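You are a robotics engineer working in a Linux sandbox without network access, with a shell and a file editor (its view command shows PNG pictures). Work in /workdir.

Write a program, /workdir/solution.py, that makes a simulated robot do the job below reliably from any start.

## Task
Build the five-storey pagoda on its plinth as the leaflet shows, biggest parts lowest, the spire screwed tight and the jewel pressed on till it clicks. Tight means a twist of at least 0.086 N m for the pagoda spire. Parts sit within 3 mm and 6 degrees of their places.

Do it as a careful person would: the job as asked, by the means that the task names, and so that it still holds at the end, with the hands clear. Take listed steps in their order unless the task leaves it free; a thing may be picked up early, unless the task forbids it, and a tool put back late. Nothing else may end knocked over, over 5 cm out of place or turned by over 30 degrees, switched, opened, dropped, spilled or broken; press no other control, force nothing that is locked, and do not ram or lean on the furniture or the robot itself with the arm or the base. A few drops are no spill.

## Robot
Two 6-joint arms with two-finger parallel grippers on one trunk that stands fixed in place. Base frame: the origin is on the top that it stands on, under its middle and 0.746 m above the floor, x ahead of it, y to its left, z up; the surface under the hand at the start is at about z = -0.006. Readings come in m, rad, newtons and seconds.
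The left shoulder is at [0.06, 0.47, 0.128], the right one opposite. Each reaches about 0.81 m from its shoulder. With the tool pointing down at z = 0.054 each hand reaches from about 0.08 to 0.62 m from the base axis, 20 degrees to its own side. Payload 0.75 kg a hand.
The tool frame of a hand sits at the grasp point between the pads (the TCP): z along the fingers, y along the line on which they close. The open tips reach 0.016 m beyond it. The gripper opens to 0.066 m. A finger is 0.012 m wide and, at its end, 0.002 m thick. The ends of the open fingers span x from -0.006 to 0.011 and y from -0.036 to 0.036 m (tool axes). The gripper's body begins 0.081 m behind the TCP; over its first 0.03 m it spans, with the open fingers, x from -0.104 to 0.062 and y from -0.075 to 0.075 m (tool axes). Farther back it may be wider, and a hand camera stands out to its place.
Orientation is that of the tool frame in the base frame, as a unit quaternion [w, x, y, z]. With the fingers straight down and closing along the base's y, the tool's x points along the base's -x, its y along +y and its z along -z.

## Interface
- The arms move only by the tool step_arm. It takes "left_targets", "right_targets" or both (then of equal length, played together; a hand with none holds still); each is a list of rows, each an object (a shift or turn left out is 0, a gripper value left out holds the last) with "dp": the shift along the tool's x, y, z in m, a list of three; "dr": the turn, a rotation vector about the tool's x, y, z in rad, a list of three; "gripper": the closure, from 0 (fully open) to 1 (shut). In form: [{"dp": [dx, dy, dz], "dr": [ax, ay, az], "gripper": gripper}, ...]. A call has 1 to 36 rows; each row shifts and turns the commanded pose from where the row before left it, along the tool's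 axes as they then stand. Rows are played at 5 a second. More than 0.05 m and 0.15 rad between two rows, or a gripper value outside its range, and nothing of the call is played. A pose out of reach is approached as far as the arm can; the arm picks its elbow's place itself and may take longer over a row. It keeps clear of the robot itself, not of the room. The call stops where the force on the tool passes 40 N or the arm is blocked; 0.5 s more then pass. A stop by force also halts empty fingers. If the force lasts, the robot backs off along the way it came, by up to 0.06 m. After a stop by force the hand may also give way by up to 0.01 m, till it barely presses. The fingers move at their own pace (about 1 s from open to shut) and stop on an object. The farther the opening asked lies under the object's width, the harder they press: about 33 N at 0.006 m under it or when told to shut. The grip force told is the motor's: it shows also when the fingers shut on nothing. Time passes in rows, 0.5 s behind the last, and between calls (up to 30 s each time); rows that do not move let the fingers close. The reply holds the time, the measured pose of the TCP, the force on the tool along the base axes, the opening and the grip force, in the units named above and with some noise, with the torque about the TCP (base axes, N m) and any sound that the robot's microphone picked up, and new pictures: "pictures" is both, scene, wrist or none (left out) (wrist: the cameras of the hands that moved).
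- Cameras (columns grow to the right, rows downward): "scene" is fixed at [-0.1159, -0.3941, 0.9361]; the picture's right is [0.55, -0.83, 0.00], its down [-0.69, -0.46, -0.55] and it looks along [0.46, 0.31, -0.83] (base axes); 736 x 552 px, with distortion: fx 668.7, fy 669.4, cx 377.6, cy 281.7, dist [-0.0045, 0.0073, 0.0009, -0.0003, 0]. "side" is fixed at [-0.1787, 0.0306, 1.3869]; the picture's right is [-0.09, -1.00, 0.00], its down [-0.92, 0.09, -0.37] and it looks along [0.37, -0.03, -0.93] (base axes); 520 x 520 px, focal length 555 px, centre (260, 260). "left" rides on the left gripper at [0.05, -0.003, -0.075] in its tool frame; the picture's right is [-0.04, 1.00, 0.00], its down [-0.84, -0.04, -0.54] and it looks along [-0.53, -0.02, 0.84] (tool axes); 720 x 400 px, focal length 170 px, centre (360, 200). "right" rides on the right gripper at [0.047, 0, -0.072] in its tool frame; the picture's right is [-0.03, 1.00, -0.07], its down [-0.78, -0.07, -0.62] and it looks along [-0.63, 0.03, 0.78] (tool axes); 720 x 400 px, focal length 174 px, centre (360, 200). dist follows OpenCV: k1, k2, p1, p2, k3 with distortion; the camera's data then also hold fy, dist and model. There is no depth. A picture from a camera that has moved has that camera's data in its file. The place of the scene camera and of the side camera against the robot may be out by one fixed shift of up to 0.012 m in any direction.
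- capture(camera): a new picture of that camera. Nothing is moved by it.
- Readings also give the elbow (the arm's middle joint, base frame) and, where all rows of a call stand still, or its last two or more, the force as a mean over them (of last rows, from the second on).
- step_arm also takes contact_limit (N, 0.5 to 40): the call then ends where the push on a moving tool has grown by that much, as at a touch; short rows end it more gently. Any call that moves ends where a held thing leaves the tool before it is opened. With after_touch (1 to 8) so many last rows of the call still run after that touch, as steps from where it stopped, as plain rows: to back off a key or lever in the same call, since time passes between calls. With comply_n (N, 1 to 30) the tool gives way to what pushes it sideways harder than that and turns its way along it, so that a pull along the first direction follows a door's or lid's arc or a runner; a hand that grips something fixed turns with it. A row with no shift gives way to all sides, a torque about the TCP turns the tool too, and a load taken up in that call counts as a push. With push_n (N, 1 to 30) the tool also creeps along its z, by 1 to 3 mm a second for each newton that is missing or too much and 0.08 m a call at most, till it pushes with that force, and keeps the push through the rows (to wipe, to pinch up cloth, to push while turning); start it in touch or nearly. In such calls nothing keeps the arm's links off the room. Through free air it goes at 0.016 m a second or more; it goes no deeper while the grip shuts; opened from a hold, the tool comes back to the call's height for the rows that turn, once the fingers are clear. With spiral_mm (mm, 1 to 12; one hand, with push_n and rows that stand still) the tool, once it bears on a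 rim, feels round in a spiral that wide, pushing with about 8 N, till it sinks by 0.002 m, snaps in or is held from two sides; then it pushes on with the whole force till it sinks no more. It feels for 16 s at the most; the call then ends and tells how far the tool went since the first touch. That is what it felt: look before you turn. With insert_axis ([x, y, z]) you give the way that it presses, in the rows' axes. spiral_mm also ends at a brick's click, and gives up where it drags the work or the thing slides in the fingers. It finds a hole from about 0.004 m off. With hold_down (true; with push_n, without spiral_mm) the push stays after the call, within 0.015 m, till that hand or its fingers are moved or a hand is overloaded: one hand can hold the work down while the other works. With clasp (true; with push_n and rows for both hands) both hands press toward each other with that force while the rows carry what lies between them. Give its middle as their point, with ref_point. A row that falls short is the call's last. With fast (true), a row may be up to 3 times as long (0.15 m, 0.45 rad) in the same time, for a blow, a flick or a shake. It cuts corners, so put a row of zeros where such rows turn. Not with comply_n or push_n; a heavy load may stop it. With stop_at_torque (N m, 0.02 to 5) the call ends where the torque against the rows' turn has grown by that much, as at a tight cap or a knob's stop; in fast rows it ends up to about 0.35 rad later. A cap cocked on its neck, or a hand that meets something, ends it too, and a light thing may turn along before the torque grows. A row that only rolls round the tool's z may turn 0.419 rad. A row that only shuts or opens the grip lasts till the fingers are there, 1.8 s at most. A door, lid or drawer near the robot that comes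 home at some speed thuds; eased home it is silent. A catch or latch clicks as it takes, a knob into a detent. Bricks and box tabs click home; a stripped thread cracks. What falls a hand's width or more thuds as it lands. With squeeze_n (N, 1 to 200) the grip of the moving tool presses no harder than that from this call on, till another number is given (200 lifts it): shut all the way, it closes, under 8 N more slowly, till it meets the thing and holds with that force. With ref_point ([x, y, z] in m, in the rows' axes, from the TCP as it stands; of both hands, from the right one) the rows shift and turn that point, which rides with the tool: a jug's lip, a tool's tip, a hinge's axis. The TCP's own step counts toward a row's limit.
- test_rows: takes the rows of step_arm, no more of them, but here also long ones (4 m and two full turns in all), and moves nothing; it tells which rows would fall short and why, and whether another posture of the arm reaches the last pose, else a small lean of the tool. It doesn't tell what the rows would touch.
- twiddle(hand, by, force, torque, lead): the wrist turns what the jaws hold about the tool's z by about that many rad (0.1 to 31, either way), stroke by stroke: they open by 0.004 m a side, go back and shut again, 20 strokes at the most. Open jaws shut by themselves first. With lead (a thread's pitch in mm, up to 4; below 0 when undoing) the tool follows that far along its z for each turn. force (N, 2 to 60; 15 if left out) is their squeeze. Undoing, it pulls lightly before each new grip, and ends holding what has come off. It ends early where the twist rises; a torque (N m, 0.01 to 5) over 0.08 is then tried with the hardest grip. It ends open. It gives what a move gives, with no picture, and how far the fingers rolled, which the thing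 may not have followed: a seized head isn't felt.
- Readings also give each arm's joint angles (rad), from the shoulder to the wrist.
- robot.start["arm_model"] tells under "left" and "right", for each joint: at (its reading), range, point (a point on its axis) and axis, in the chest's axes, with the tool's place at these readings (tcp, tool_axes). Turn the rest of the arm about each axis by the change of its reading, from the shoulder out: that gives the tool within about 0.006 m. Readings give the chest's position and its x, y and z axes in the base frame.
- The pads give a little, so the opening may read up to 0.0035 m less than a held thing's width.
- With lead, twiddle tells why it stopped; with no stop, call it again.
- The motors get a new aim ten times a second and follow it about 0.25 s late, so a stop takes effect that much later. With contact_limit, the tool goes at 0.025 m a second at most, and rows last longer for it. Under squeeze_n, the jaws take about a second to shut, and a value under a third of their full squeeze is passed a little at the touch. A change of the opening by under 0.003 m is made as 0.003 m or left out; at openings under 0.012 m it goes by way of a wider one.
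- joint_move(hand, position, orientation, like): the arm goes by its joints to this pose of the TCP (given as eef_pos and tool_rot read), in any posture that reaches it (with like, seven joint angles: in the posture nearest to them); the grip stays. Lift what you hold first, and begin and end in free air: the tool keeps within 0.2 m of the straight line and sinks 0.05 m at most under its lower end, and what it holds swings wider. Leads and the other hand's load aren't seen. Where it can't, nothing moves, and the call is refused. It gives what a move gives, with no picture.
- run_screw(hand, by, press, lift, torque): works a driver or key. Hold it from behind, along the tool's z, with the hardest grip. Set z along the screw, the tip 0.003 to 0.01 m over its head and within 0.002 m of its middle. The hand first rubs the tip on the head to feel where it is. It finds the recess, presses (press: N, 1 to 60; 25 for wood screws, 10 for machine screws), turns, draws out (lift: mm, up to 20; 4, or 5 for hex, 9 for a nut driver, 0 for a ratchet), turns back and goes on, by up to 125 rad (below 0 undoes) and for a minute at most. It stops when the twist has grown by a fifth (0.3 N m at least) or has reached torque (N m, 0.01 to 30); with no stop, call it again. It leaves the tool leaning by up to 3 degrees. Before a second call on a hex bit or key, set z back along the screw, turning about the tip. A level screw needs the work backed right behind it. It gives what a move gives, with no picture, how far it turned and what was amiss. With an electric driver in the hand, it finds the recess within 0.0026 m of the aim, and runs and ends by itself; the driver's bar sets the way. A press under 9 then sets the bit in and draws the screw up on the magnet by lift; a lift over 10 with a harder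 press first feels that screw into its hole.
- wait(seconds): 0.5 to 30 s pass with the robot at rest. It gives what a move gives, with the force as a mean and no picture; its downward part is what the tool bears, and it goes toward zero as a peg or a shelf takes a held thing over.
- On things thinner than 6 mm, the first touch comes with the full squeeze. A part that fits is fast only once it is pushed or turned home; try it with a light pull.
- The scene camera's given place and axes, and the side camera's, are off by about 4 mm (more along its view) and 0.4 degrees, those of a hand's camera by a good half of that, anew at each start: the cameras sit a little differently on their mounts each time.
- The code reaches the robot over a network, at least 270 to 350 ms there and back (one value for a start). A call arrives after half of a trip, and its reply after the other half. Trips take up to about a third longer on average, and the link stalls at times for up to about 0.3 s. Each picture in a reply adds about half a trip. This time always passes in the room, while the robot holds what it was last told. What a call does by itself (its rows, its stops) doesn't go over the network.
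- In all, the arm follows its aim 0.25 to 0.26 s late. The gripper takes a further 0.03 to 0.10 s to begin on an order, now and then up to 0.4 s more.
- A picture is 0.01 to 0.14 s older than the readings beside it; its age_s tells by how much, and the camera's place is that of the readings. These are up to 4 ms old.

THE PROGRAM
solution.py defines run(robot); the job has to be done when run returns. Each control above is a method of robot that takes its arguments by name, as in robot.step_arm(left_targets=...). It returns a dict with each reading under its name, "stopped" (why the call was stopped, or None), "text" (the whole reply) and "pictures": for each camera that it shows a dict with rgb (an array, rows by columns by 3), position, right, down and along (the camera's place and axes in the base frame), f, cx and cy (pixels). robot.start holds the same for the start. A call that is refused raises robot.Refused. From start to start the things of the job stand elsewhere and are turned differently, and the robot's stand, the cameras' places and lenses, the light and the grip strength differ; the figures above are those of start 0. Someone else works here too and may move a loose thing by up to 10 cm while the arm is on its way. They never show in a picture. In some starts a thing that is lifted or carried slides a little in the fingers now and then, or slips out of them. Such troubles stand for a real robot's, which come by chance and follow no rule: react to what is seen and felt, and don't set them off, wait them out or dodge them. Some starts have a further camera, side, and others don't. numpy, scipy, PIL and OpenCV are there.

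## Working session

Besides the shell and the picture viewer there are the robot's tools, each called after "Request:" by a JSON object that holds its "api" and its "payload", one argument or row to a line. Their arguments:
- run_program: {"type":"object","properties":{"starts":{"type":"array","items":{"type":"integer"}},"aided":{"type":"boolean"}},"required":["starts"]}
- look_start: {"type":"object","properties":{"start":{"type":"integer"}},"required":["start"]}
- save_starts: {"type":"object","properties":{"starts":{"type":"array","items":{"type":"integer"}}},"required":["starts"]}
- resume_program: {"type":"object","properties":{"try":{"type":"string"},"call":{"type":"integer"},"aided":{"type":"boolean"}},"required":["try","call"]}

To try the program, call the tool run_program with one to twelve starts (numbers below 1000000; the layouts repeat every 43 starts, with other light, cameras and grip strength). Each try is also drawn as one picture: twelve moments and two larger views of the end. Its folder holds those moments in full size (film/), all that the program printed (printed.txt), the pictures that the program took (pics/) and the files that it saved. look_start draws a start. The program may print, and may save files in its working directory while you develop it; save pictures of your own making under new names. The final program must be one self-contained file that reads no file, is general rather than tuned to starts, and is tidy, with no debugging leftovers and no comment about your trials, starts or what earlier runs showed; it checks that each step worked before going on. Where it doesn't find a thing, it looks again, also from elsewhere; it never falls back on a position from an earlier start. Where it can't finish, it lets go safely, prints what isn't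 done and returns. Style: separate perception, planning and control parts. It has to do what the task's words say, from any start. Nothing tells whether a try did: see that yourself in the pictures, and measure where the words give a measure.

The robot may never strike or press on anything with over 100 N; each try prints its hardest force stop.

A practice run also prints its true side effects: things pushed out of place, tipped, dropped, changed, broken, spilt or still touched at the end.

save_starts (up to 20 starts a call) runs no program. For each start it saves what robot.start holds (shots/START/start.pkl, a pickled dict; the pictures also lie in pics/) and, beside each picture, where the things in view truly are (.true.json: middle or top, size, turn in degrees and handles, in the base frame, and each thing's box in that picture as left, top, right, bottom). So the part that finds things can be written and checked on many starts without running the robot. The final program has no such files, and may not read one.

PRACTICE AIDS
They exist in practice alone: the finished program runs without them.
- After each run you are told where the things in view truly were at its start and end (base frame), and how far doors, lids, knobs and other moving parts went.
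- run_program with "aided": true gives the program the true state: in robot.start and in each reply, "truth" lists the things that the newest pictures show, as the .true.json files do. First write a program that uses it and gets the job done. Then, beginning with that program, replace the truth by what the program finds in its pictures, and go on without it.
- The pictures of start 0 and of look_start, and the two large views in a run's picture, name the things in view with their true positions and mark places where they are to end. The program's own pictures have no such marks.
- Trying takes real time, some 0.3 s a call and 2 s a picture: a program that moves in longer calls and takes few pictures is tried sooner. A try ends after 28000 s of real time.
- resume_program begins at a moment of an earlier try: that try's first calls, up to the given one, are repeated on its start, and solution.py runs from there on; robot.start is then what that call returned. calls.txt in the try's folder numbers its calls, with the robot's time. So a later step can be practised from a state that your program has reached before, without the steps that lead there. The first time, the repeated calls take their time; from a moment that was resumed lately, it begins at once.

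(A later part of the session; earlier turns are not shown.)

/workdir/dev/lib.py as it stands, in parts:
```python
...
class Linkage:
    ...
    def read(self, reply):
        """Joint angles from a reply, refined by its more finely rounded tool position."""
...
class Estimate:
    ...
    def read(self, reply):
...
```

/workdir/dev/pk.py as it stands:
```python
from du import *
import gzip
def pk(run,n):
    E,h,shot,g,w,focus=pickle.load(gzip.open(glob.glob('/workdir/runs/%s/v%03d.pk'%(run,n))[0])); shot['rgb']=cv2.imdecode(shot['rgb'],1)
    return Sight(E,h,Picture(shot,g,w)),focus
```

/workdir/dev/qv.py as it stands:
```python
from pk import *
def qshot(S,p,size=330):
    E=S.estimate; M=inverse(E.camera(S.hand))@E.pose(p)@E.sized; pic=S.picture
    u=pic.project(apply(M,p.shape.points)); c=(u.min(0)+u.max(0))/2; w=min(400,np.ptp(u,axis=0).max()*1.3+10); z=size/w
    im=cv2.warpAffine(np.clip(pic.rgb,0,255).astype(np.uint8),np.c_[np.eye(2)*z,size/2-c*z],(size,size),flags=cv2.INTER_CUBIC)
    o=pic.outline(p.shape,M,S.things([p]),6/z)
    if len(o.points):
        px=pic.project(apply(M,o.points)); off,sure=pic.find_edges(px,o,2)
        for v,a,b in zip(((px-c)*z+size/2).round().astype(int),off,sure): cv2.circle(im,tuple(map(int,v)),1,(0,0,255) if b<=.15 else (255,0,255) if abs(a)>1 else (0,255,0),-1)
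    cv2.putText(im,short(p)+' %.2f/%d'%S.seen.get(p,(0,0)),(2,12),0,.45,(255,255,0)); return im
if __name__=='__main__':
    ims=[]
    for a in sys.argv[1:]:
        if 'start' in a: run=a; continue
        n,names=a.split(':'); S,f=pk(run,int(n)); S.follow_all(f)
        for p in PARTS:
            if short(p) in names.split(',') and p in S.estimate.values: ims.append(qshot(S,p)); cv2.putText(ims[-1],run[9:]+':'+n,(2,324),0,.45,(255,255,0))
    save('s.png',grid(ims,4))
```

```bash
cd /workdir && awk '$1>=380 && $1<=690' runs/039_start96/say.txt | cut -c1-220; ls runs/039_start96 | grep -v '\.ck\|\.pk'; ls runs/039_start96/film; cat dev/rig.py
```

```text
382 look r ro3:9/0 ro2:9/0 ro0:10/0 st4:8/1 | st4[-5.5  1.9 -0.1] 1/0
382 STEP put the smallest roof on 0 t 905.1
382 pick (np.float64(1.2), 'left', 15, 44, False)
386 look l ro4:9/1 ro0:8/1 pl:8/3 st0:10/0 | ro4[-5.5  2.5 -2.8] 0/0
386 search ro4[-5.5  2.5 -2.8] 0/0 | not
387 settle [ 0.   0.5  0.6 -0.5 -3.5  4.6] b -0.3
388 look l ro4:9/0 pl:8/0 | ro4[-5.4  2.5 -2.8] 0/0
388 search ro4[-5.4  2.5 -2.8] 0/0 | not
390 settle [ 0.3  0.5  0.2  0.7 -1.8  1.4] b 0.6
393 look l ro4:9/3 ro0:8/1 pl:6/26 st0:8/0 | ro4[-5.5  3.2 -2.9] 0/0
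393 held [ 0.1  0.4 -0.1 -3.3  1.4 -1.7] gap -1.4
396 look l ro4:9/0 ro3:8/2 ro0:9/0 pl:10/0 st4:7/1 | ro4[-5.3  3.5 -2. ] 1/1 st4[-5.7  3.1 -2.5] 0/0
399 settle [-0.3  0.   0.8 -4.6  2.8  3.8] b -1.2
400 look l ro4:9/0 ro3:9/1 | ro4[-4.6  2.9 -2.4] 0/0
400 settle [-0.   0.1 -1.2 -2.5  2.6  3.1] b -1.0
404 lower [ -0.1   0.5 -27.7  -6.2   0.9   2.6] b -0.3
410 lower [ 0.2  0.5 -0.5 -2.   1.5  4.4] b 0.4
413 look l ro4:9/0 ro3:10/0 ro2:9/0 | ro4[-4.4  2.6 -2.6] 0/0
413 STEP put the spire on 0 t 976.4
417 look r  |  UNSEEN
417 search sp[-4.9  3.7 -3.1] 94/94 | not
419 look r sp:9/1 | sp[-4.6  3.1 -1.9] 94/94
419 search sp[-4.6  3.1 -1.9] 94/94 | not
419 pick (np.float64(2.2), 'right', 75, 29, False)
422 look r sp:8/1 | sp[-4.9  3.  -1.8] 94/94
422 search | not
423 settle [-0.3  0.3  1.6  5.5  1.4  7.4] b 0.4
424 look r sp:9/0 | sp[-4.9  2.9 -1.9] 94/94
424 search | not
425 settle [ 0.2  0.1  0.4  1.9 -4.9 -0.8] b -1.9
428 lower [ 0.3  0.2  0.6 -7.5 10.5 -1.3] b -0.6
431 look r sp:9/7 | sp[-5.4  2.1 -2.1] 94/94
431 held [ 0.3 -0.2 -0.5 -8.7 18.7 24.9] gap -0.1
432 PRINT Trying to put the spire on: the spire slipped out of the fingers.
432 STEP free the hands t 1029.4
434 STEP put the spire on 1 t 1033.7
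437 look r ro4:9/1 ro3:9/0 | ro4[-4.6  3.4 -2.8] 0/0
439 look r ro4:9/0 ro3:9/0 | ro4[-4.5  3.5 -2.7] 0/0
441 look r pl:8/25 |  UNSEEN
441 search sp[-1.4 -4.4  3.5] 90/94 | not
443 look r ro1:9/2 pl:9/3 sp:9/5 | sp[-4.8  2.7 -1.7] 93/94
443 search sp[-4.8  2.7 -1.7] 93/94 | not
443 pick (np.float64(9.3), 'left', 139, 34, array([0.36, 0.05, 0.01]))
447 look l ro0:7/1 ro2:7/1 sp:7/0 | sp[-4.8  2.4 -1.6] 93/94
447 search | not
449 settle [-0.1  1.1 -0.2  6.1  7.2  7. ] b 0.5
450 look l ro1:6/0 sp:6/0 ro2:6/0 | sp[-4.7  2.4 -1.6] 93/94
450 search | not
454 settle [ 0.6  0.8  2.  -0.8 -5.  -7.7] b -2.1
456 lower [ 1.1  1.2 -0.3  2.8 -5.  -2. ] b 1.9
459 look l ro0:8/0 | sp[-3.1  1.  -2.5] 94/95 UNSEEN
459 held [ 1.4  0.  -0.9 -0.   5.1  0. ] gap -0.1
467 lower [-0.4  0.5  2.6 12.3  3.5 -3.4] b 2.7
469 STEP put the spire on 2 t 1120.6
472 look l ro4:9/0 | ro4[-4.4  3.  -2.5] 0/0
474 look l ro4:9/2 ro3:10/0 ro0:10/0 | ro4[-4.4  2.8 -2.4] 0/0
476 look l  |  UNSEEN
476 search | not sp
478 look l ro1:9/1 ro2:9/2 ro0:6/0 |
478 search | not
480 look l  |  UNSEEN
480 search sp[-5.1  2.  -2.8] 94/94 | not
482 look l ro0:8/0 ro1:8/0 ro2:7/0 ro3:7/0 sp:8/4 | sp[-5.2  1.7 -3.1] 95/94
482 search sp[-5.2  1.7 -3.1] 95/94 | not
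482 pick (np.float64(2.6), 'right', -45, 29, False)
487 look r ro0:9/3 st0:8/0 sp:8/0 | sp[-5.1  1.9 -2.7] 95/94
487 search | not
489 settle [-0.   0.5  1.4  8.5  7.9 -6. ] b -0.8
490 look r sp:9/5 | sp[-5.1  2.  -2.1] 94/94
491 settle [-0.1  0.  -1.5 -0.5  4.9 -4.1] b 0.2
495 lower [ -0.6   0.5   0.6 -11.4   2.6   9.8] b 3.4
498 look r sp:8/3 | sp[-5.   2.4 -2.3] 92/93
498 held [ -0.9  -0.1  -0.3 -14.7  34.7 -10. ] gap 0.2
501 look r sp:8/0 ro4:9/3 | sp[-4.6  2.6 -0.8] 1/1 ro4[-4.3  3.1 -2.3] 0/0
505 settle [-0.5  0.6  0.3  1.6  3.3  7.5] b 0.2
506 look r ro4:8/5 sp:8/0 | sp[-4.8  3.7 -0.7] 0/1
507 settle [-0.5 -0.1  0.5 -4.4  3.1  8.1] b -0.2
510 lower [-0.5  0.1 -6.6 -4.4  2.  14.6] b -1.1
513 lower [  0.9  -0.5  -4.7 -18.1   3.9  17.5] b 2.7
515 settle [ 0.3  0.3  0.7  0.5 -0.4 -6.9] b -2.0
516 look r sp:8/1 | sp[-4.5  2.6 -0.2] 0/1
517 settle [ 0.2 -0.  -0.2 -1.2 -3.3 -6.9] b -1.6
521 lower [ 0.3 -0.2 -6.1  1.  -5.2 -7.3] b -0.9
523 lower [  0.5  -0.1  -4.8 -11.8  -8.3  -5. ] b 3.2
525 settle [ 0.3 -0.8 -0.7  1.8 -2.4 -1.1] b -2.0
526 look r sp:8/1 | sp[-4.5  2.9  0.2] 0/1
528 settle [-0.2  0.   0.3 -0.5 -4.5 -8.7] b -2.1
532 lower [ 0.9  0.1 -6.8 -4.1 -3.2 -8.5] b -1.5
534 lower [  0.6  -0.3  -4.8 -15.  -10.   -2.9] b 2.7
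536 settle [-0.1  0.1 -1.3  3.5  2.4 -1.6] b -0.9
537 look r sp:8/0 | sp[-4.3  3.1 -0.3] 0/1
539 settle [-0.3  0.1  0.7 -0.6  0.9 -0.6] b -1.6
542 lower [-0.3 -0.4 -6.4 -1.4 -1.1  1.2] b -1.0
545 lower [ -0.2  -0.1  -5.1 -19.5  -2.7   4.3] b 4.0
547 settle [-0.6 -0.3 -0.1  0.2  4.2  1. ] b -1.0
548 look r sp:8/1 | sp[-4.9  3.5 -0.6] 0/2
553 settle [-0.1  0.2  0.  -6.5  0.5  1.3] b -1.7
559 lower [ 0.6  0.2 -6.5 -8.8 -5.2 -5. ] b -1.4
561 lower [  0.4  -0.6  -5.2 -21.4  -6.9   4.6] b 3.8
564 settle [ 0.2  0.   0.2 -1.3  1.3  2.1] b -0.4
565 look r sp:8/2 | sp[-4.6  2.8  0.3] 0/2
567 settle [-0.3  0.2 -0.3  0.3  1.6  1. ] b -1.1
572 lower [-0.2  0.  -5.9 -3.2  1.8  5.3] b -1.5
574 lower [  0.4  -1.1  -5.3 -15.   -1.8   7.1] b 3.3
577 settle [ 0.  -0.5 -0.6  0.1  0.8  1.5] b -1.4
578 look r sp:8/1 | sp[-4.4  3.5 -0.1] 0/1
582 settle [-0.  -0.   0.3 -3.3 -3.  -4.1] b -2.1
585 lower [ 0.4  0.3 -6.   2.5 -7.5 -4. ] b -0.4
586 lower [ 0.7 -0.4 -5.5 -6.3 -7.8 -0.9] b 2.5
590 settle [-0.5  0.3  1.6  0.5 -3.3  8.3] b -5.6
591 look r sp:8/2 | sp[-4.5  3.5 -0.3] 1/0
594 settle [-0.  -0.2  0.1  1.6  1.4 -2.4] b -5.6
598 lower [  1.    0.6 -13.9  -3.7  -0.8  -6.9] b 3.2
598 PRINT Trying to put the spire on: the spire didn't go on.
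598 STEP free the hands t 1368.6
604 lower [  0.8  -1.1 -10.9  -5.7  -9.3   4.4] b 5.3
606 STEP put the spire on 3 t 1402.5
609 look r ro3:10/0 | ro4[-170.9  -74.6  189.7] 0/117 UNSEEN
611 look r ro3:10/0 ro2:9/0 | ro4[-170.5  -75.   189.7] 0/117 UNSEEN
613 look r ro4:8/393 | ro4[-165.3  -94.4  189.1] 2/117
615 look r  | ro4[-165.3  -94.4  189.1] 2/117 UNSEEN
615 search | not ro4
615 search | not st4
618 look l  |  UNSEEN
618 search sp[-2.6  3.9 -9.7] 101/114 | not
620 look l pl:6/10 | sp[-2.6  4.  -9.8] 101/114 UNSEEN
620 search | not sp
622 look l  | sp[-2.6  4.  -9.8] 101/114 UNSEEN
622 search | not sp
622 pick (np.float64(3.5), 'right', 75, 29, False)
627 look r sp:8/88 | sp[-4.5  2.6 -3.9] 113/114
627 search | not
627 PRINT Trying to put the spire on: the spire is not where it was.
627 STEP free the hands t 1480.0
629 STEP put the spire on 4 t 1484.6
633 look r ro4:7/165 | ro4[-167.9  -95.   188.2] 1/117
635 look r  | ro4[-167.9  -95.   188.2] 1/117 UNSEEN
635 search | not ro4
635 search | not st4
637 look r  | ro4[-167.9  -95.   188.2] 1/117 UNSEEN
637 search | not ro4
637 search st4[-173.2  -89.7  181.1] 2/114 | not
639 look r ro3:8/10 | ro4[-171.3  -83.4  187.9] 2/117 UNSEEN
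642 look l  |  UNSEEN
642 search | not sp
644 look l ro2:9/22 ro1:10/2 pl:9/3 |
644 search | not
646 look l  |  UNSEEN
646 search sp[ -2.6   3.3 -10.4] 100/114 | not
648 look l ro0:8/10 | sp[ -2.6   3.4 -10.4] 100/114 UNSEEN
648 search | not sp
650 look l  | sp[ -2.6   3.4 -10.4] 100/114 UNSEEN
650 search | not sp
650 pick (np.float64(3.4), 'left', 90, 29, False)
653 look l ro0:8/2 pl:9/19 | sp[ -2.5   3.3 -10.4] 100/114 UNSEEN
653 search | not
653 PRINT Trying to put the spire on: the spire is not where it was.
653 STEP free the hands t 1569.5
655 STEP put the spire on 5 t 1574.8
658 look l ro3:7/5 | ro4[-171.1  -79.8  187.6] 2/117 UNSEEN
660 look l ro3:8/5 ro2:8/1 | ro4[-171.   -79.2  187.6] 2/117 UNSEEN
662 look l ro3:9/2 ro1:10/0 | ro4[-170.9  -79.1  187.6] 2/117 UNSEEN
664 look l ro3:8/2 | ro4[-171.   -78.9  187.6] 2/117 UNSEEN
664 STEP put the smallest storey on 1 t 1601.5
666 look l ro3:8/5 ro2:10/0 ro0:10/0 | ro3[-5.9  1.9 -4.1] 1/0
668 look l ro3:10/1 | ro3[-5.8  2.  -4.1] 1/0
670 look l ro1:7/3 ro0:8/4 ro2:8/1 ro3:8/16 |
670 search | not st4 ro4
672 look l ro2:9/0 ro3:7/3 ro1:10/0 ro0:8/0 |
672 search | not st4 ro4
674 look l  |  UNSEEN
674 search | not st4
677 look r ro2:6/2 ro3:6/1 ro1:8/0 ro0:9/0 pl:9/12 sp:8/0 |
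677 search | not st4 ro4
680 look l  |
680 search | not st4 ro4
682 look l  |  UNSEEN
682 search | not st4
684 look l ro0:8/1 ro1:10/0 ro2:6/0 ro3:8/3 |
684 search | not st4 ro4
687 look r ro0:9/1 ro2:8/0 ro3:6/3 pl:8/22 sp:8/1 |
687 search | not st4 ro4
689 look r ro2:7/14 ro1:10/0 ro0:8/1 pl:8/14 |
689 search | not st4 ro4
calls.txt
film
film.png
pics
printed.txt
say.txt
solution.py
trace.txt
00_0s.png
01_87s.png
02_209s.png
03_331s.png
04_641s.png
05_976s.png
06_1335s.png
07_1837s.png
08_2530s.png
09_2961s.png
10_3473s.png
11_4029s.png
import sys,os,pickle,time; sys.path[:0]=['/workdir/dev']
from du import *
class Proxy:
    "counts calls, keeps truth"
    def __init__(s,robot): s.r=robot; s.start=robot.start; s.Refused=robot.Refused; s.n=0; s.T={t['name']:t for t in robot.start.get('truth',[])}; s.f=open('trace.txt','a')
    def __getstate__(s): return dict(n=s.n,T=s.T)
    def __setstate__(s,d): s.__dict__.update(d)
    def __getattr__(s,k):
        if k.startswith('_') or k=='r': raise AttributeError(k)
        def f(**kw):
            t0=time.time(); r=getattr(s.r,k)(**kw); t1=time.time(); tt='[%.1f+%.1f]'%(t0-s.__dict__.get('t',t0),t1-t0); s.t=t1; s.n+=1; s.T.update({t['name']:t for t in r.get('truth',[])}); s.last=r
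            ex={a:b for a,b in r.items() if not a.startswith(('left_','right_','chest')) and 'joints allow' not in a and a not in ('text','truth','pictures','time_s') and b is not None}
            h=kw.get('hand') or ('left' if 'left_targets' in kw else 'right')
            print(s.n,tt,r.get('time_s'),k[:4],h[0],len(kw.get(h+'_targets',[])),{a:b for a,b in kw.items() if 'targets' not in a},*[r.get(h+x) for x in ('_eef_pos','_ft_force','_wrist_torque','_finger_gap','_grip_force')],ex,file=s.f,flush=True); s.ex=ex
            return r
        return f
def keep(name,px,*obj): pickle.dump((px,obj),open(name+'.ck','wb')); print('CK',name,px.n)
def restore(path,robot):
    px,obj=pickle.load(open('/workdir/runs/'+path+'.ck','rb')); n,T=px.n,px.T; px.__init__(robot); px.n=n; px.T={**T,**px.T}; return (px,*obj)
```

```bash
cd /workdir && cat dev/show.py; awk '$1>=495 && $1<=606' runs/039_start96/trace.txt | grep -v '^  ' | cut -c1-200 | awk 'NR<=22 || NR>=86'
```

```text
from pk import *
ims=[]
for a in sys.argv[1:]:
    if 'start' in a: run=a; continue
    n=int(a); S,f=pk(run,n); S.follow_all(f); im=draw(S.picture,S.things(),1); cv2.putText(im,run[9:]+':'+str(n),(4,14),0,.5,(255,255,0)); ims.append(im[:300])
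save('s.png',grid(ims,2))
495 [0.0+0.8] 1198.7 step r 2 {} [0.3761, 0.022, 0.0074] [1.9, -0.5, 4.6] [0.0, 0.19, 0.13] 0.0292 0.3 {}
496 [0.0+1.0] 1200.0 step r 1 {} [0.3738, 0.0226, 0.0076] [0.7, 0.5, 2.2] [0.07, 0.05, 0.03] 0.0176 32.9 {}
497 [0.0+2.9] 1203.5 step r 13 {} [0.3736, 0.0223, 0.0486] [0.5, 0.6, -3.5] [0.0, -0.07, -0.1] 0.0176 33.1 {}
498 [0.0+1.5] 1204.6 step r 1 {'pictures': 'wrist'} [0.3736, 0.0223, 0.0486] [0.5, 0.5, -2.8] [0.0, -0.08, -0.09] 0.0176 33.3 {}
499 [1.9+8.9] 1214.6 step r 36 {} [0.3274, 0.0073, 0.3413] [3.5, 4.7, 1.4] [0.0, -0.04, -0.02] 0.0176 33.3 {}
500 [0.0+6.0] 1221.1 step r 28 {} [0.1913, -0.069, 0.3003] [3.1, 2.3, 0.3] [-0.01, -0.05, -0.03] 0.0176 33.0 {}
501 [0.0+1.4] 1222.2 step r 1 {'pictures': 'wrist'} [0.1913, -0.069, 0.3003] [2.4, 3.0, 1.1] [0.03, -0.07, -0.04] 0.0176 32.9 {}
502 [0.2+5.4] 1228.3 step r 24 {} [0.2217, 0.028, 0.2841] [-1.8, -4.4, -3.4] [0.13, 0.02, -0.04] 0.0176 32.7 {}
503 [0.0+1.9] 1230.4 step r 6 {} [0.2222, 0.0277, 0.2788] [4.0, 4.2, 1.2] [-0.11, -0.01, 0.06] 0.0176 32.6 {}
504 [0.0+1.1] 1231.7 step r 2 {} [0.2223, 0.0268, 0.281] [1.0, 4.4, -0.2] [0.05, -0.08, -0.07] 0.0176 32.8 {}
505 [0.0+1.1] 1233.0 step r 2 {} [0.2218, 0.0258, 0.2787] [2.7, 5.2, 2.1] [-0.11, 0.0, 0.07] 0.0176 32.5 {}
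506 [0.0+1.4] 1234.1 step r 1 {'pictures': 'wrist'} [0.2218, 0.0258, 0.2788] [3.5, 5.6, 0.7] [-0.12, 0.0, 0.06] 0.0176 32.8 {}
507 [0.5+1.6] 1235.9 step r 2 {} [0.2216, 0.0261, 0.2763] [2.0, 4.4, 1.6] [-0.06, 0.0, 0.04] 0.0176 32.9 {}
508 [0.0+1.6] 1237.2 step r 2 {} [0.2214, 0.0253, 0.2738] [3.6, 5.0, 0.2] [-0.09, 0.03, 0.01] 0.0176 32.8 {}
509 [0.0+4.1] 1238.5 step r 2 {} [0.2218, 0.0256, 0.2711] [3.6, 5.0, 1.8] [-0.06, 0.01, 0.09] 0.0176 33.2 {}
510 [0.0+2.2] 1239.8 step r 2 {} [0.2215, 0.0258, 0.2688] [4.0, 4.1, 0.6] [-0.09, 0.0, 0.06] 0.0176 32.9 {}
511 [0.0+3.9] 1241.1 step r 2 {} [0.2207, 0.0257, 0.267] [3.2, 3.0, 1.9] [-0.15, -0.03, 0.05] 0.0176 32.8 {}
512 [0.0+4.5] 1242.4 step r 2 {} [0.2206, 0.0261, 0.2669] [3.5, 3.3, 3.1] [-0.13, 0.05, 0.04] 0.0176 32.6 {}
513 [0.0+4.2] 1243.7 step r 2 {} [0.22, 0.0257, 0.267] [2.9, 3.0, 4.4] [-0.12, 0.05, 0.06] 0.0176 33.4 {}
514 [0.0+6.2] 1246.1 step r 8 {} [0.2231, 0.0242, 0.2867] [-1.3, -3.3, -3.3] [0.05, 0.0, -0.02] 0.0176 33.6 {}
515 [0.0+1.9] 1248.0 step r 5 {} [0.221, 0.026, 0.2782] [2.3, 2.5, -0.1] [-0.07, 0.0, 0.05] 0.0176 32.9 {}
516 [0.0+1.8] 1249.1 step r 1 {'pictures': 'wrist'} [0.221, 0.026, 0.2782] [2.1, 2.9, 0.6] [-0.1, 0.0, 0.04] 0.0176 33.0 {}
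580 [0.0+3.0] 1342.7 step r 2 {} [0.2218, 0.0238, 0.2754] [2.4, 5.5, 0.3] [0.04, -0.03, -0.06] 0.0176 33.3 {}
581 [0.0+2.6] 1344.0 step r 2 {} [0.2221, 0.0237, 0.2755] [-0.5, 0.7, -0.5] [-0.01, -0.01, 0.02] 0.0176 32.8 {}
582 [0.0+2.8] 1345.3 step r 2 {} [0.2226, 0.0237, 0.2758] [0.1, 2.0, -0.3] [-0.02, -0.02, 0.04] 0.0176 33.1 {}
583 [0.0+3.1] 1346.5 step r 2 {} [0.2226, 0.0242, 0.2753] [0.5, 3.0, 0.9] [-0.04, 0.03, 0.03] 0.0176 33.0 {}
584 [0.0+3.5] 1347.9 step r 2 {} [0.2219, 0.024, 0.2724] [1.3, 4.4, 0.0] [-0.06, 0.05, 0.05] 0.0176 33.2 {}
585 [0.0+2.8] 1349.2 step r 2 {} [0.2222, 0.0234, 0.2678] [2.7, 5.2, 1.3] [-0.07, 0.03, 0.05] 0.0176 33.3 {}
586 [0.0+3.8] 1350.4 step r 2 {} [0.222, 0.0239, 0.267] [1.9, 3.4, 4.2] [-0.11, 0.0, 0.05] 0.0176 33.2 {}
587 [0.0+4.9] 1352.5 step r 6 {} [0.2224, 0.0265, 0.2853] [-2.5, -3.3, -3.0] [0.1, -0.06, -0.08] 0.0176 32.6 {}
588 [0.0+2.0] 1354.6 step r 6 {} [0.2221, 0.0264, 0.2768] [2.3, 3.9, -0.1] [-0.1, 0.04, 0.03] 0.0176 33.5 {}
589 [0.0+1.6] 1356.3 step r 3 {} [0.2216, 0.0258, 0.2755] [2.9, 3.9, -0.8] [-0.07, 0.01, 0.0] 0.0176 33.0 {}
590 [0.0+1.3] 1357.6 step r 2 {} [0.2217, 0.026, 0.2767] [-1.0, -0.9, -3.7] [0.09, -0.08, -0.05] 0.0176 32.8 {}
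591 [0.0+1.5] 1358.7 step r 1 {'pictures': 'wrist'} [0.2218, 0.026, 0.2767] [-1.1, 0.6, -3.5] [0.07, -0.05, -0.05] 0.0176 33.1 {}
592 [0.4+1.8] 1360.5 step r 2 {} [0.2205, 0.0279, 0.2772] [1.0, 1.2, -0.5] [0.05, -0.04, -0.04] 0.0176 33.0 {}
593 [0.0+2.7] 1362.2 step r 4 {} [0.2202, 0.0279, 0.2765] [-2.6, -4.4, -2.1] [0.01, 0.02, -0.02] 0.0176 33.0 {}
594 [0.0+3.7] 1363.5 step r 2 {} [0.2197, 0.0293, 0.2764] [-2.0, -3.8, -3.7] [0.04, -0.08, -0.07] 0.0176 33.0 {}
595 [0.0+3.3] 1364.8 step r 2 {} [0.2199, 0.0302, 0.2761] [-2.4, -4.6, -1.2] [-0.05, -0.03, -0.03] 0.0176 32.6 {}
596 [0.0+3.7] 1366.0 step r 2 {} [0.2195, 0.0301, 0.276] [3.0, 4.9, 3.7] [0.06, -0.09, -0.05] 0.0176 32.6 {}
597 [0.0+3.7] 1367.3 step r 2 {} [0.2199, 0.0296, 0.2759] [2.0, 5.0, 3.1] [0.09, -0.03, -0.09] 0.0176 33.2 {}
598 [0.0+3.6] 1368.6 step r 2 {} [0.219, 0.0284, 0.2759] [3.5, 5.0, 5.1] [-0.07, -0.03, 0.07] 0.0176 32.9 {}
599 [0.1+5.1] 1372.0 step r 12 {} [0.2202, 0.0289, 0.3056] [-1.1, -2.8, -2.8] [-0.02, 0.03, 0.02] 0.0176 32.2 {}
600 [1.8+10.1] 1381.8 step r 36 {} [0.3313, 0.1093, 0.2681] [-1.2, -1.8, -1.4] [-0.12, 0.01, 0.03] 0.0176 32.8 {}
601 [0.0+8.7] 1389.8 step r 36 {} [0.3931, 0.0895, 0.0763] [3.8, 4.4, -2.3] [-0.03, 0.06, 0.06] 0.0176 32.6 {}
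602 [0.0+2.5] 1392.3 step r 8 {} [0.3758, 0.0632, 0.0595] [1.1, 0.4, -0.1] [-0.04, 0.06, 0.1] 0.0176 33.1 {}
603 [0.0+3.8] 1395.4 step r 11 {} [0.3759, 0.0632, 0.0201] [-0.6, -1.4, 2.4] [-0.04, 0.09, 0.07] 0.0176 33.7 {}
604 [0.0+1.3] 1396.7 step r 2 {} [0.376, 0.0633, 0.02] [-1.7, -4.6, 6.5] [0.01, 0.07, 0.1] 0.0176 33.2 {}
605 [0.0+1.5] 1398.6 step r 1 {} [0.376, 0.0633, 0.02] [0.0, 1.3, 0.1] [0.0, -0.01, 0.01] 0.0396 0.1 {}
606 [0.0+2.1] 1402.5 step r 15 {} [0.3757, 0.0234, 0.0475] [1.9, 3.3, -2.1] [0.02, -0.03, -0.09] 0.0396 0.1 {}
```

View /workdir/runs/039_start96/film/06_1335s.png

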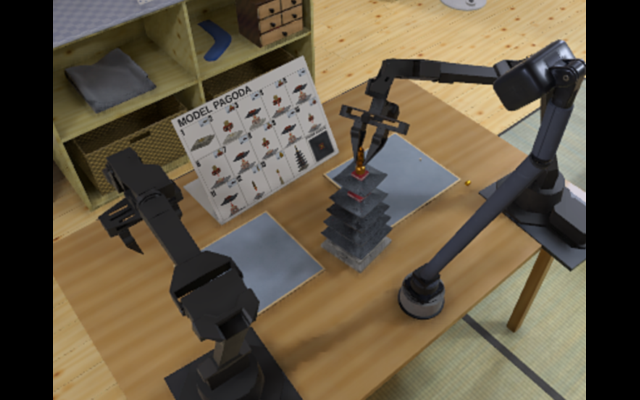

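```bash
cd /workdir && cat src/10_shapes.py | sed -n 60,188p; grep -n "def peg_height" -A6 src/*.py
```

```text
    grid = np.array(box(*lines))
    return np.vstack([*points, grid[np.abs(shape.distance(grid) + spacing / 2) < spacing / 2]])


def square(*levels):
    """Corners of a square solid from (width, height) levels."""
    return [(x * w / 2, y * w / 2, z) for w, z in levels for x in (-1, 1) for y in (-1, 1)]


def lathe(*levels, sides=16):
    """Corners of a round solid from (diameter, height) levels."""
    angles = np.arange(sides) * 2 * np.pi / sides
    grow = 1 / (1 + np.cos(np.pi / sides))
    return [(grow * d * np.cos(a), grow * d * np.sin(a), z) for d, z in levels for a in angles]


def box(*ranges):
    return list(itertools.product(*ranges))


class Part:
    """One piece of the kit. `seat` is the height at which the next piece sits on it, `hold` the
    (width, lowest, highest) of the stretch that the fingers take, `bulk` a plain body for clearances, and
    `proud` how far over its place it rests before it is fastened."""

    def __init__(self, name, kind, shape, bulk, seat, hold, proud=0):
        self.name, self.kind, self.shape = name, kind, shape
        self.bulk = Shape([(corners, ROOM) for corners in bulk])
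        self.seat, self.proud = seat * MM, proud * MM
        self.hold_width, self.hold_low, self.hold_high = np.array(hold) * MM
        self.width = 2 * shape.points[:, 0].max()
        self.height = shape.points[:, 2].max()
        self.round = kind in ("spire", "jewel")


def make_plinth():
    steps = [square((120, 0), (120, 10)), square((97.4, 10), (97.4, 19))]
    peg = square((27.2, 19), (27.2, 26.1), (23.4, 28.7))
    shape = Shape([(steps[0], STONE), (steps[1], STONE), (peg, WOOD)])
    return Part("plinth", "plinth", shape, steps + [peg], 19, (27.2, 19, 26))


def make_storey(rank, size):
    width, height, peg_width = 53.5 - 5.57 * rank, 20.1 if rank else 27.8, 24.23 - 3.25 * rank
    top = height + (27.4 if rank < 4 else 17.4)
    body = square((width, 0), (width, height))
    peg = square((peg_width, height), (peg_width, top - 2.6), (peg_width - 3.8, top))
    pieces = [(body, RED), (peg, WOOD)]
    if rank == 4:
        pieces.append((lathe((4.8, top), (4.8, 50.2), sides=8), STEEL))

    def plainness(ends, _):
        return 1 if ends[:, 2].min() > 0 else 0.3  # the walls are broken up by doors and windows

    return Part(f"{size} storey", "storey", Shape(pieces, plainness), [corners for corners, _ in pieces],
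                height, (peg_width, height, top - 2.6))


def make_roof(rank, size):
    eave, collar = 59.6 - 4.625 * rank, (51.9, 46.3, 40.8, 35.3, 26.2)[rank]
    hole = 24.57 - 3.24 * rank
    balcony = square((collar, 11.3), (collar, 18.55))
    pieces = [(balcony, RED), (square((hole, 18.5), (hole, 18.6)), HOLE)]
    marks = (-1, -0.75, -0.4, 0.4, 0.75, 1)
    for side, span in itertools.product(range(4), zip(marks, marks[1:])):
        wedge = [(r, r * u, z) for u in span for r, z in
                 ((eave, 3.7 * abs(u) ** 3), (eave, 2.9 + 3.7 * abs(u) ** 3), (collar / 2, 1), (collar / 2, 10.6))]
        pieces.append((np.array(wedge) @ turn(Z * side * np.pi / 2), TILE))

    def plainness(ends, material):
        on_rim = np.abs(ends[:, :2]).max(1).min() > 0.99 * eave * MM
        return 0.3 * on_rim if material == TILE else 1  # eaves are easily taken for their shadows

    skirt = square((2 * eave, 0), (2 * eave, 4), (collar, 11))
    return Part(f"{size} roof", "roof", Shape(pieces, plainness), [skirt, balcony], 18.55, (collar, 11.65, 18.55))


def make_spire():
    pieces = [lathe((20, 0), (20, 11.3), (12.5, 15.2)), lathe((4.7, 15), (4.7, 67), (3, 68.4), sides=8)]
    for ring in range(9):
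        diameter, low = 17.1 - 0.55 * ring, 19.8 + 4.535 * ring
        pieces.append(lathe((diameter, low), (diameter, low + 2.1)))
    pieces.append(lathe((10.9, 59.9), (10.9, 61.7)))
    bulk = lathe((20, 0), (20, 11), (12, 61.7), (4, 68.4), sides=8)
    return Part("spire", "spire", Shape([(piece, BRASS) for piece in pieces]), [bulk], 61.7, (16.3, 22, 34), 2.5)


def make_jewel():
    levels = (10.5, 0), (12.4, 3), (12.7, 7), (12.4, 11), (9.4, 14), (0.8, 18.3)
    shape = Shape([(lathe(*levels), BRASS)])
    return Part("jewel", "jewel", shape, [lathe(*levels, sides=8)], 18, (12.7, 3, 11), 1.3)


SIZES = ("biggest", "big", "medium", "small", "smallest")
PLINTH, SPIRE, JEWEL = make_plinth(), make_spire(), make_jewel()
STOREYS = [make_storey(*entry) for entry in enumerate(SIZES)]
ROOFS = [make_roof(*entry) for entry in enumerate(SIZES)]
PARTS = [PLINTH, *itertools.chain(*zip(STOREYS, ROOFS)), SPIRE, JEWEL]  # in the leaflet's order


BLADE_TIP = box((-0.95, 8.86), (0, 1.66), (16.5,))
BLADE_WAIST = box((-17.8,), (4.7, 17.2), (-30,)) + box((18.1,), (4.7, 22.45), (-30,))


@functools.lru_cache(maxsize=32)
def blade_ends(gap):
    """Points on the last two centimetres of both fingers, in the axes of the tool."""
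    tip, waist = (np.linspace(corners[:2], corners[2:], 4) for corners in (BLADE_TIP, BLADE_WAIST))
    points = np.linspace(tip, waist, 12)[:6].reshape(-1, 3) * MM + Y * gap / 2
    return np.vstack([points, points * [1, -1, 1]])


@functools.lru_cache(maxsize=32)
def make_fingers(gap):
    """Both fingers in the axes of the tool: the pointed blades and, roughly, the brackets behind them."""
    blade = BLADE_TIP + BLADE_WAIST
    root = BLADE_WAIST + box((-25,), (6.7, 24), (-50,)) + box((21,), (6, 29), (-44,))
    bracket = box((-25, 23), (6, 40), (-85, -43)) + box((27,), (6, 40), (-62, -49))
    return Shape([((corners + Y * gap / MM / 2) * [1, side, 1], material) for side in (-1, 1)
                  for corners, material in ((blade, FINGER), (root, ROBOT), (bracket, ROBOT))],
                 lambda ends, material: ends[:, 2].max() > 0)


BOARD_HEIGHT = 7.6 * MM
LEAFLET = Shape([(box((0, 193), (-210, 210), (0,)) + box((186, 193), (-210, 210), (265,)), PAPER)])
MAST = Shape([(lathe((85, 0), (85, 70), sides=8), ROBOT),
              (lathe((50, 70), sides=8) + box((-140, -60), (-25, 25), (500,)), ROBOT)])
ARM_FOOT = Shape([(lathe((190, -6), (190, 5), sides=8), ROBOT), (box((-200, 0), (-60, 60), (0, 60)), ROBOT),
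                  (lathe((155, 0), (155, 70), (100, 150), sides=8), ROBOT)])
src/45_grips.py:41:def peg_height(estimate):
src/45_grips.py-42-    """How far the peg, stud or pin that takes the next part stands out over its seat."""
src/45_grips.py-43-    tops = [apply(estimate.pose(part), Z * part.height * estimate.scale)[2] for part in estimate.tower]
src/45_grips.py-44-    return max(tops) - estimate.seat()[2, 3]
src/45_grips.py-45-
src/45_grips.py-46-
src/45_grips.py-47-def screwing_pose(estimate, yaw, tilt):
```

```bash
cd /workdir && cat dev/jw.py; cd dev; python3 jw.py '039*' 2>&1 | tail -40
```

```text
from qv import *
import re
ims=[]
for d in sys.argv[1:]:
  for run in sorted(glob.glob('/workdir/runs/'+d)):
    run=os.path.basename(run); L=open('/workdir/runs/%s/say.txt'%run).read().split('\n'); k=0
    for i,l in enumerate(L):
        if ' look ' in l and '| je[' in l:
            n=int(l.split()[0]); E=pickle.load(gzip.open('/workdir/runs/%s/v%03d.pk'%(run,n)))[0]
            if JEWEL not in E.holders: k=0; continue
            k+=1
            if k>3: continue
            S,f=pk(run,n); E=S.estimate; a=apply(E.values[JEWEL],Z*.007); S.follow_all(f); b=apply(E.values[JEWEL],Z*.007); T=E.tool(S.hand)
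            if k==1: print(run[4:],n,'grip',(a*1e3).round(1),end=' ')
            print(((b-a)*1e3).round(1),end=' ')
            if k==3:
                res=[x.split('[')[1].split()[:3] for x in L[i:i+4] if ' lower' in x][:1]
                print('yaw %.0f tilt %.0f'%(wrap(heading(T[:,1])-np.pi/2)/DEG,np.arcsin(-T[2,0])/DEG),res); ims.append(qshot(S,JEWEL,260)); cv2.putText(ims[-1],run[9:]+':%d'%n,(2,254),0,.45,(255,255,0))
save('s.png',grid(ims,5))
start101 721 grip [ 4.5  0.  13.1] [0.2 0.2 0. ] [ 0.   0.1 -0. ] [-0.   0.1  0. ] yaw 90 tilt 60 [['0.3', '0.3', '-1.9']]
start103 651 grip [ 3.9  0.  11.7] [-0.   0.2  0. ] [-0.   0.1  0.1] [-0.  -0.   0.1] yaw 62 tilt 60 [['0.1', '0.1', '-1.4']]
start105 580 grip [ 3.1  0.  12.9] [ 0.2  0.2 -0. ] [ 0.1 -0.   0.1] [ 0.2 -0.   0.1] yaw 35 tilt 61 [['-0.5', '-0.6', '-0.7']]
start109 695 grip [ 4.9  0.  12.1] [-0.3  0.2 -0.1] [-0.1  0.   0. ] [-0.  0.  0.] yaw 48 tilt 60 [['-0.4', '-0.2', '-7.8']]
start143 581 grip [ 3.7  0.  12.5] [0.3 0.2 0.1] [-0.1  0.   0.1] [-0.1 -0.   0.1] yaw 30 tilt 75 [['-0.3', '-0.1', '-2.']]
start86 517 grip [ 5.1  0.  12. ] [0.1 0.2 0. ] [0.  0.1 0. ] [0.2 0.  0.1] yaw -163 tilt -30 [['0.3', '0.8', '-1.9']]
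start92 539 grip [ 5.5 -0.  13. ] [-0.1  0.   0.1] [0.3 0.  0.2] [-0.1  0.  -0. ] yaw 48 tilt 46 [['0.3', '-0.1', '-7.7']]
start92 678 grip [ 5.5 -0.  12.6] [0.1 0.  0.1] [0.  0.  0.1] [-0.  -0.   0.1] yaw 64 tilt 30 [['0.2', '-0.1', '-1.5']]
start93 491 grip [ 4.7  0.  13.8] [-0.   0.1 -0.1] [ 0.  -0.  -0.1] [ 0.   0.  -0.1] yaw 69 tilt 60 [['-0.4', '-0.9', '-6.1']]
start95 594 grip [ 4.6  0.  11.9] [-0.3 -0.1 -0.2] [-0.1  0.  -0.1] [ 0.1 -0.  -0. ] yaw 35 tilt 61 [['-0.6', '-0.9', '-7.6']]
start98 485 grip [ 5.1  0.  13.1] [-0.1  0.2  0. ] [ 0.   0.1 -0.1] [ 0.  0. -0.] yaw 61 tilt 45 [['0.2', '0.4', '-2.2']]
start99 663 grip [ 4.5  0.  13.4] [-0.5  0.2 -0.4] [ 0.   0.1 -0.2] [ 0.1  0.  -0.2] yaw 6 tilt 89 [['-0.2', '-0.1', '-7.9']]
start99 767 grip [ 3.8  0.  11.6] [-0.1  0.1 -0.2] [ 0.2  0.  -0.1] [ 0.3  0.  -0. ] yaw 51 tilt 62 [['0.3', '0.7', '-2.5']]
```

```bash
cd /workdir && cat > dev/lows.py <<'P'
import glob,sys,re
what=sys.argv[1]
for d in sys.argv[2:]:
  for run in sorted(glob.glob('/workdir/runs/'+d)):
    try: L=open(run+'/say.txt').read().split('\n')
    except OSError: continue
    step='';held=False;out=[]
    for l in L:
        if ' STEP ' in l:
            step=l;held=False
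        if what not in step or 'put the' not in step: continue
        if ' held ' in l: held=True; out.append('|')
        if held and ' look ' in l: out.append('/')
        if held and ' lower ' in l:
            v=l.split('[')[1].split(']')[0].split(); b=float(l.split(' b ')[1]); out.append('%.1f%s'%(-float(v[2]),'*' if b>1.8 else ''))
        if 'PRINT' in l and held: out.append('<'+l[-22:]+'>')
    print(run.split('/')[-1],re.sub(r'(/ )+','/',' '.join(out)))
P
python3 dev/lows.py spire '03[789]*'; echo; python3 dev/lows.py jewel '03[789]*'
```

```text
037_start47 
037_start48 | <ed out of the fingers.> | /7.3 2.4 /
037_start51 | /4.6 3.0 /
037_start54 | /5.5 4.5* /
037_start65 | -2.7* | /11.8* /11.5* /11.9* /7.0 3.2 /
037_start72 | /7.1 2.8 /
037_start76 | /6.4 3.1 /
037_start80 | /5.7 3.2 /
037_start81 | /5.8 4.1* /
037_start82 | /3.9 3.9* /
038_start44 | /7.5 2.4 /
038_start48 | /7.1 2.7 /
038_start51 | /5.8 2.2 /
038_start59 | /5.7 1.9 /
038_start63 | /6.4 2.8* /
038_start64 | /7.3 3.0 /
038_start68 | /8.0 2.8 /
038_start69 | /7.2 2.5 /
038_start70 | /4.3 2.4 /
038_start74 | -4.1* | /8.0 2.9 /
038_start79 | /6.0 2.8 /
038_start84 | /<r is not where it was.> | /<r is not where it was.> | /5.9 2.9 /
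039_start101 | /11.6* /11.5* /11.8* /7.2 2.7 /
039_start103 | /7.1 3.6* /
039_start105 | /6.8 4.2 /
039_start109 | <ed out of the fingers.> | /6.8 4.0* /
039_start143 | /6.8 3.0 /
039_start86 | /6.6 3.1 /
039_start92 | /14.4* /5.7 5.5* /4.8 4.9* /12.6* /6.2 4.2* /
039_start93 | /5.8 3.1 /
039_start95 | /6.3 3.1 /
039_start96 | <ed out of the fingers.> | -2.6* | /6.6 4.7* /6.1 4.8* /6.8 4.8* /6.4 5.1* /6.5 5.2* /5.9 5.3* /6.0 5.5* /13.9* <he spire didn't go on.>
039_start98 | /7.9 3.3* /
039_start99 | /6.7 2.7 /

037_start47 
037_start48 
037_start51 
037_start54 | -0.4* | /2.1 2.1 /
037_start65 | /2.8 1.2 /
037_start72 | <ed out of the fingers.> | /15.0* /14.7* /14.7* /14.4* /14.4* /14.2* <he jewel didn't go on.> | /7.3 /7.4* /7.2* /2.4 1.3 /
037_start76 | -3.9* | /7.1* /7.1* /7.2* /7.2* /7.1* /7.2* <he jewel didn't go on.> | /1.8 1.8 /
037_start80 | -2.1* | /2.3 1.1 /
037_start81 | /6.6* /6.6* /6.6* /7.0* /2.5 1.4 /
037_start82 | -0.1* | /2.7 1.7 /
038_start44 | /2.0 2.0 /
038_start48 | -2.7* | /7.0* /7.1 /7.0* /2.4 1.1 /
038_start51 | -1.4* | /7.7* /7.8* /7.8* /2.0 2.0 /
038_start59 | /7.6* /7.4* /7.6* /1.7 1.7 /
038_start63 | /2.6 1.3 /
038_start64 | /6.9* /6.9* /6.7* /1.1 1.1 /
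038_start68 | /1.9 1.9 /
038_start69 | /1.3 1.3 /
038_start70 | /0.9 0.9 /
038_start74 | /2.3 1.5 /
038_start79 | /6.9* /7.1* /7.3* /1.5 1.5 /
038_start84 | /6.8* /6.7* /7.0* /1.6 1.6 /
039_start101 | /1.9 1.9 /
039_start103 | /1.4 1.4 /
039_start105 | /0.7* 0.7* /
039_start109 | /7.8* /8.1* /8.0* /2.7 2.0 /
039_start143 | /2.0 2.0 /
039_start86 | /1.9 1.9 /
039_start92 | /7.7* /7.7* /7.3* /7.4* /6.9* /7.0* /7.0* /6.9* <he jewel didn't go on.> | /1.5 1.5 /
039_start93 | /6.1* /6.2* /2.7 0.5 /
039_start95 | /7.6* /7.3* /7.5* /1.4 1.4 /
039_start96 
039_start98 | /2.2 1.2 /
039_start99 | /7.9* /7.9* /8.0* /8.0* /7.9* /7.8* /7.6* /7.9* <he jewel didn't go on.> | /2.5 1.2 /
```

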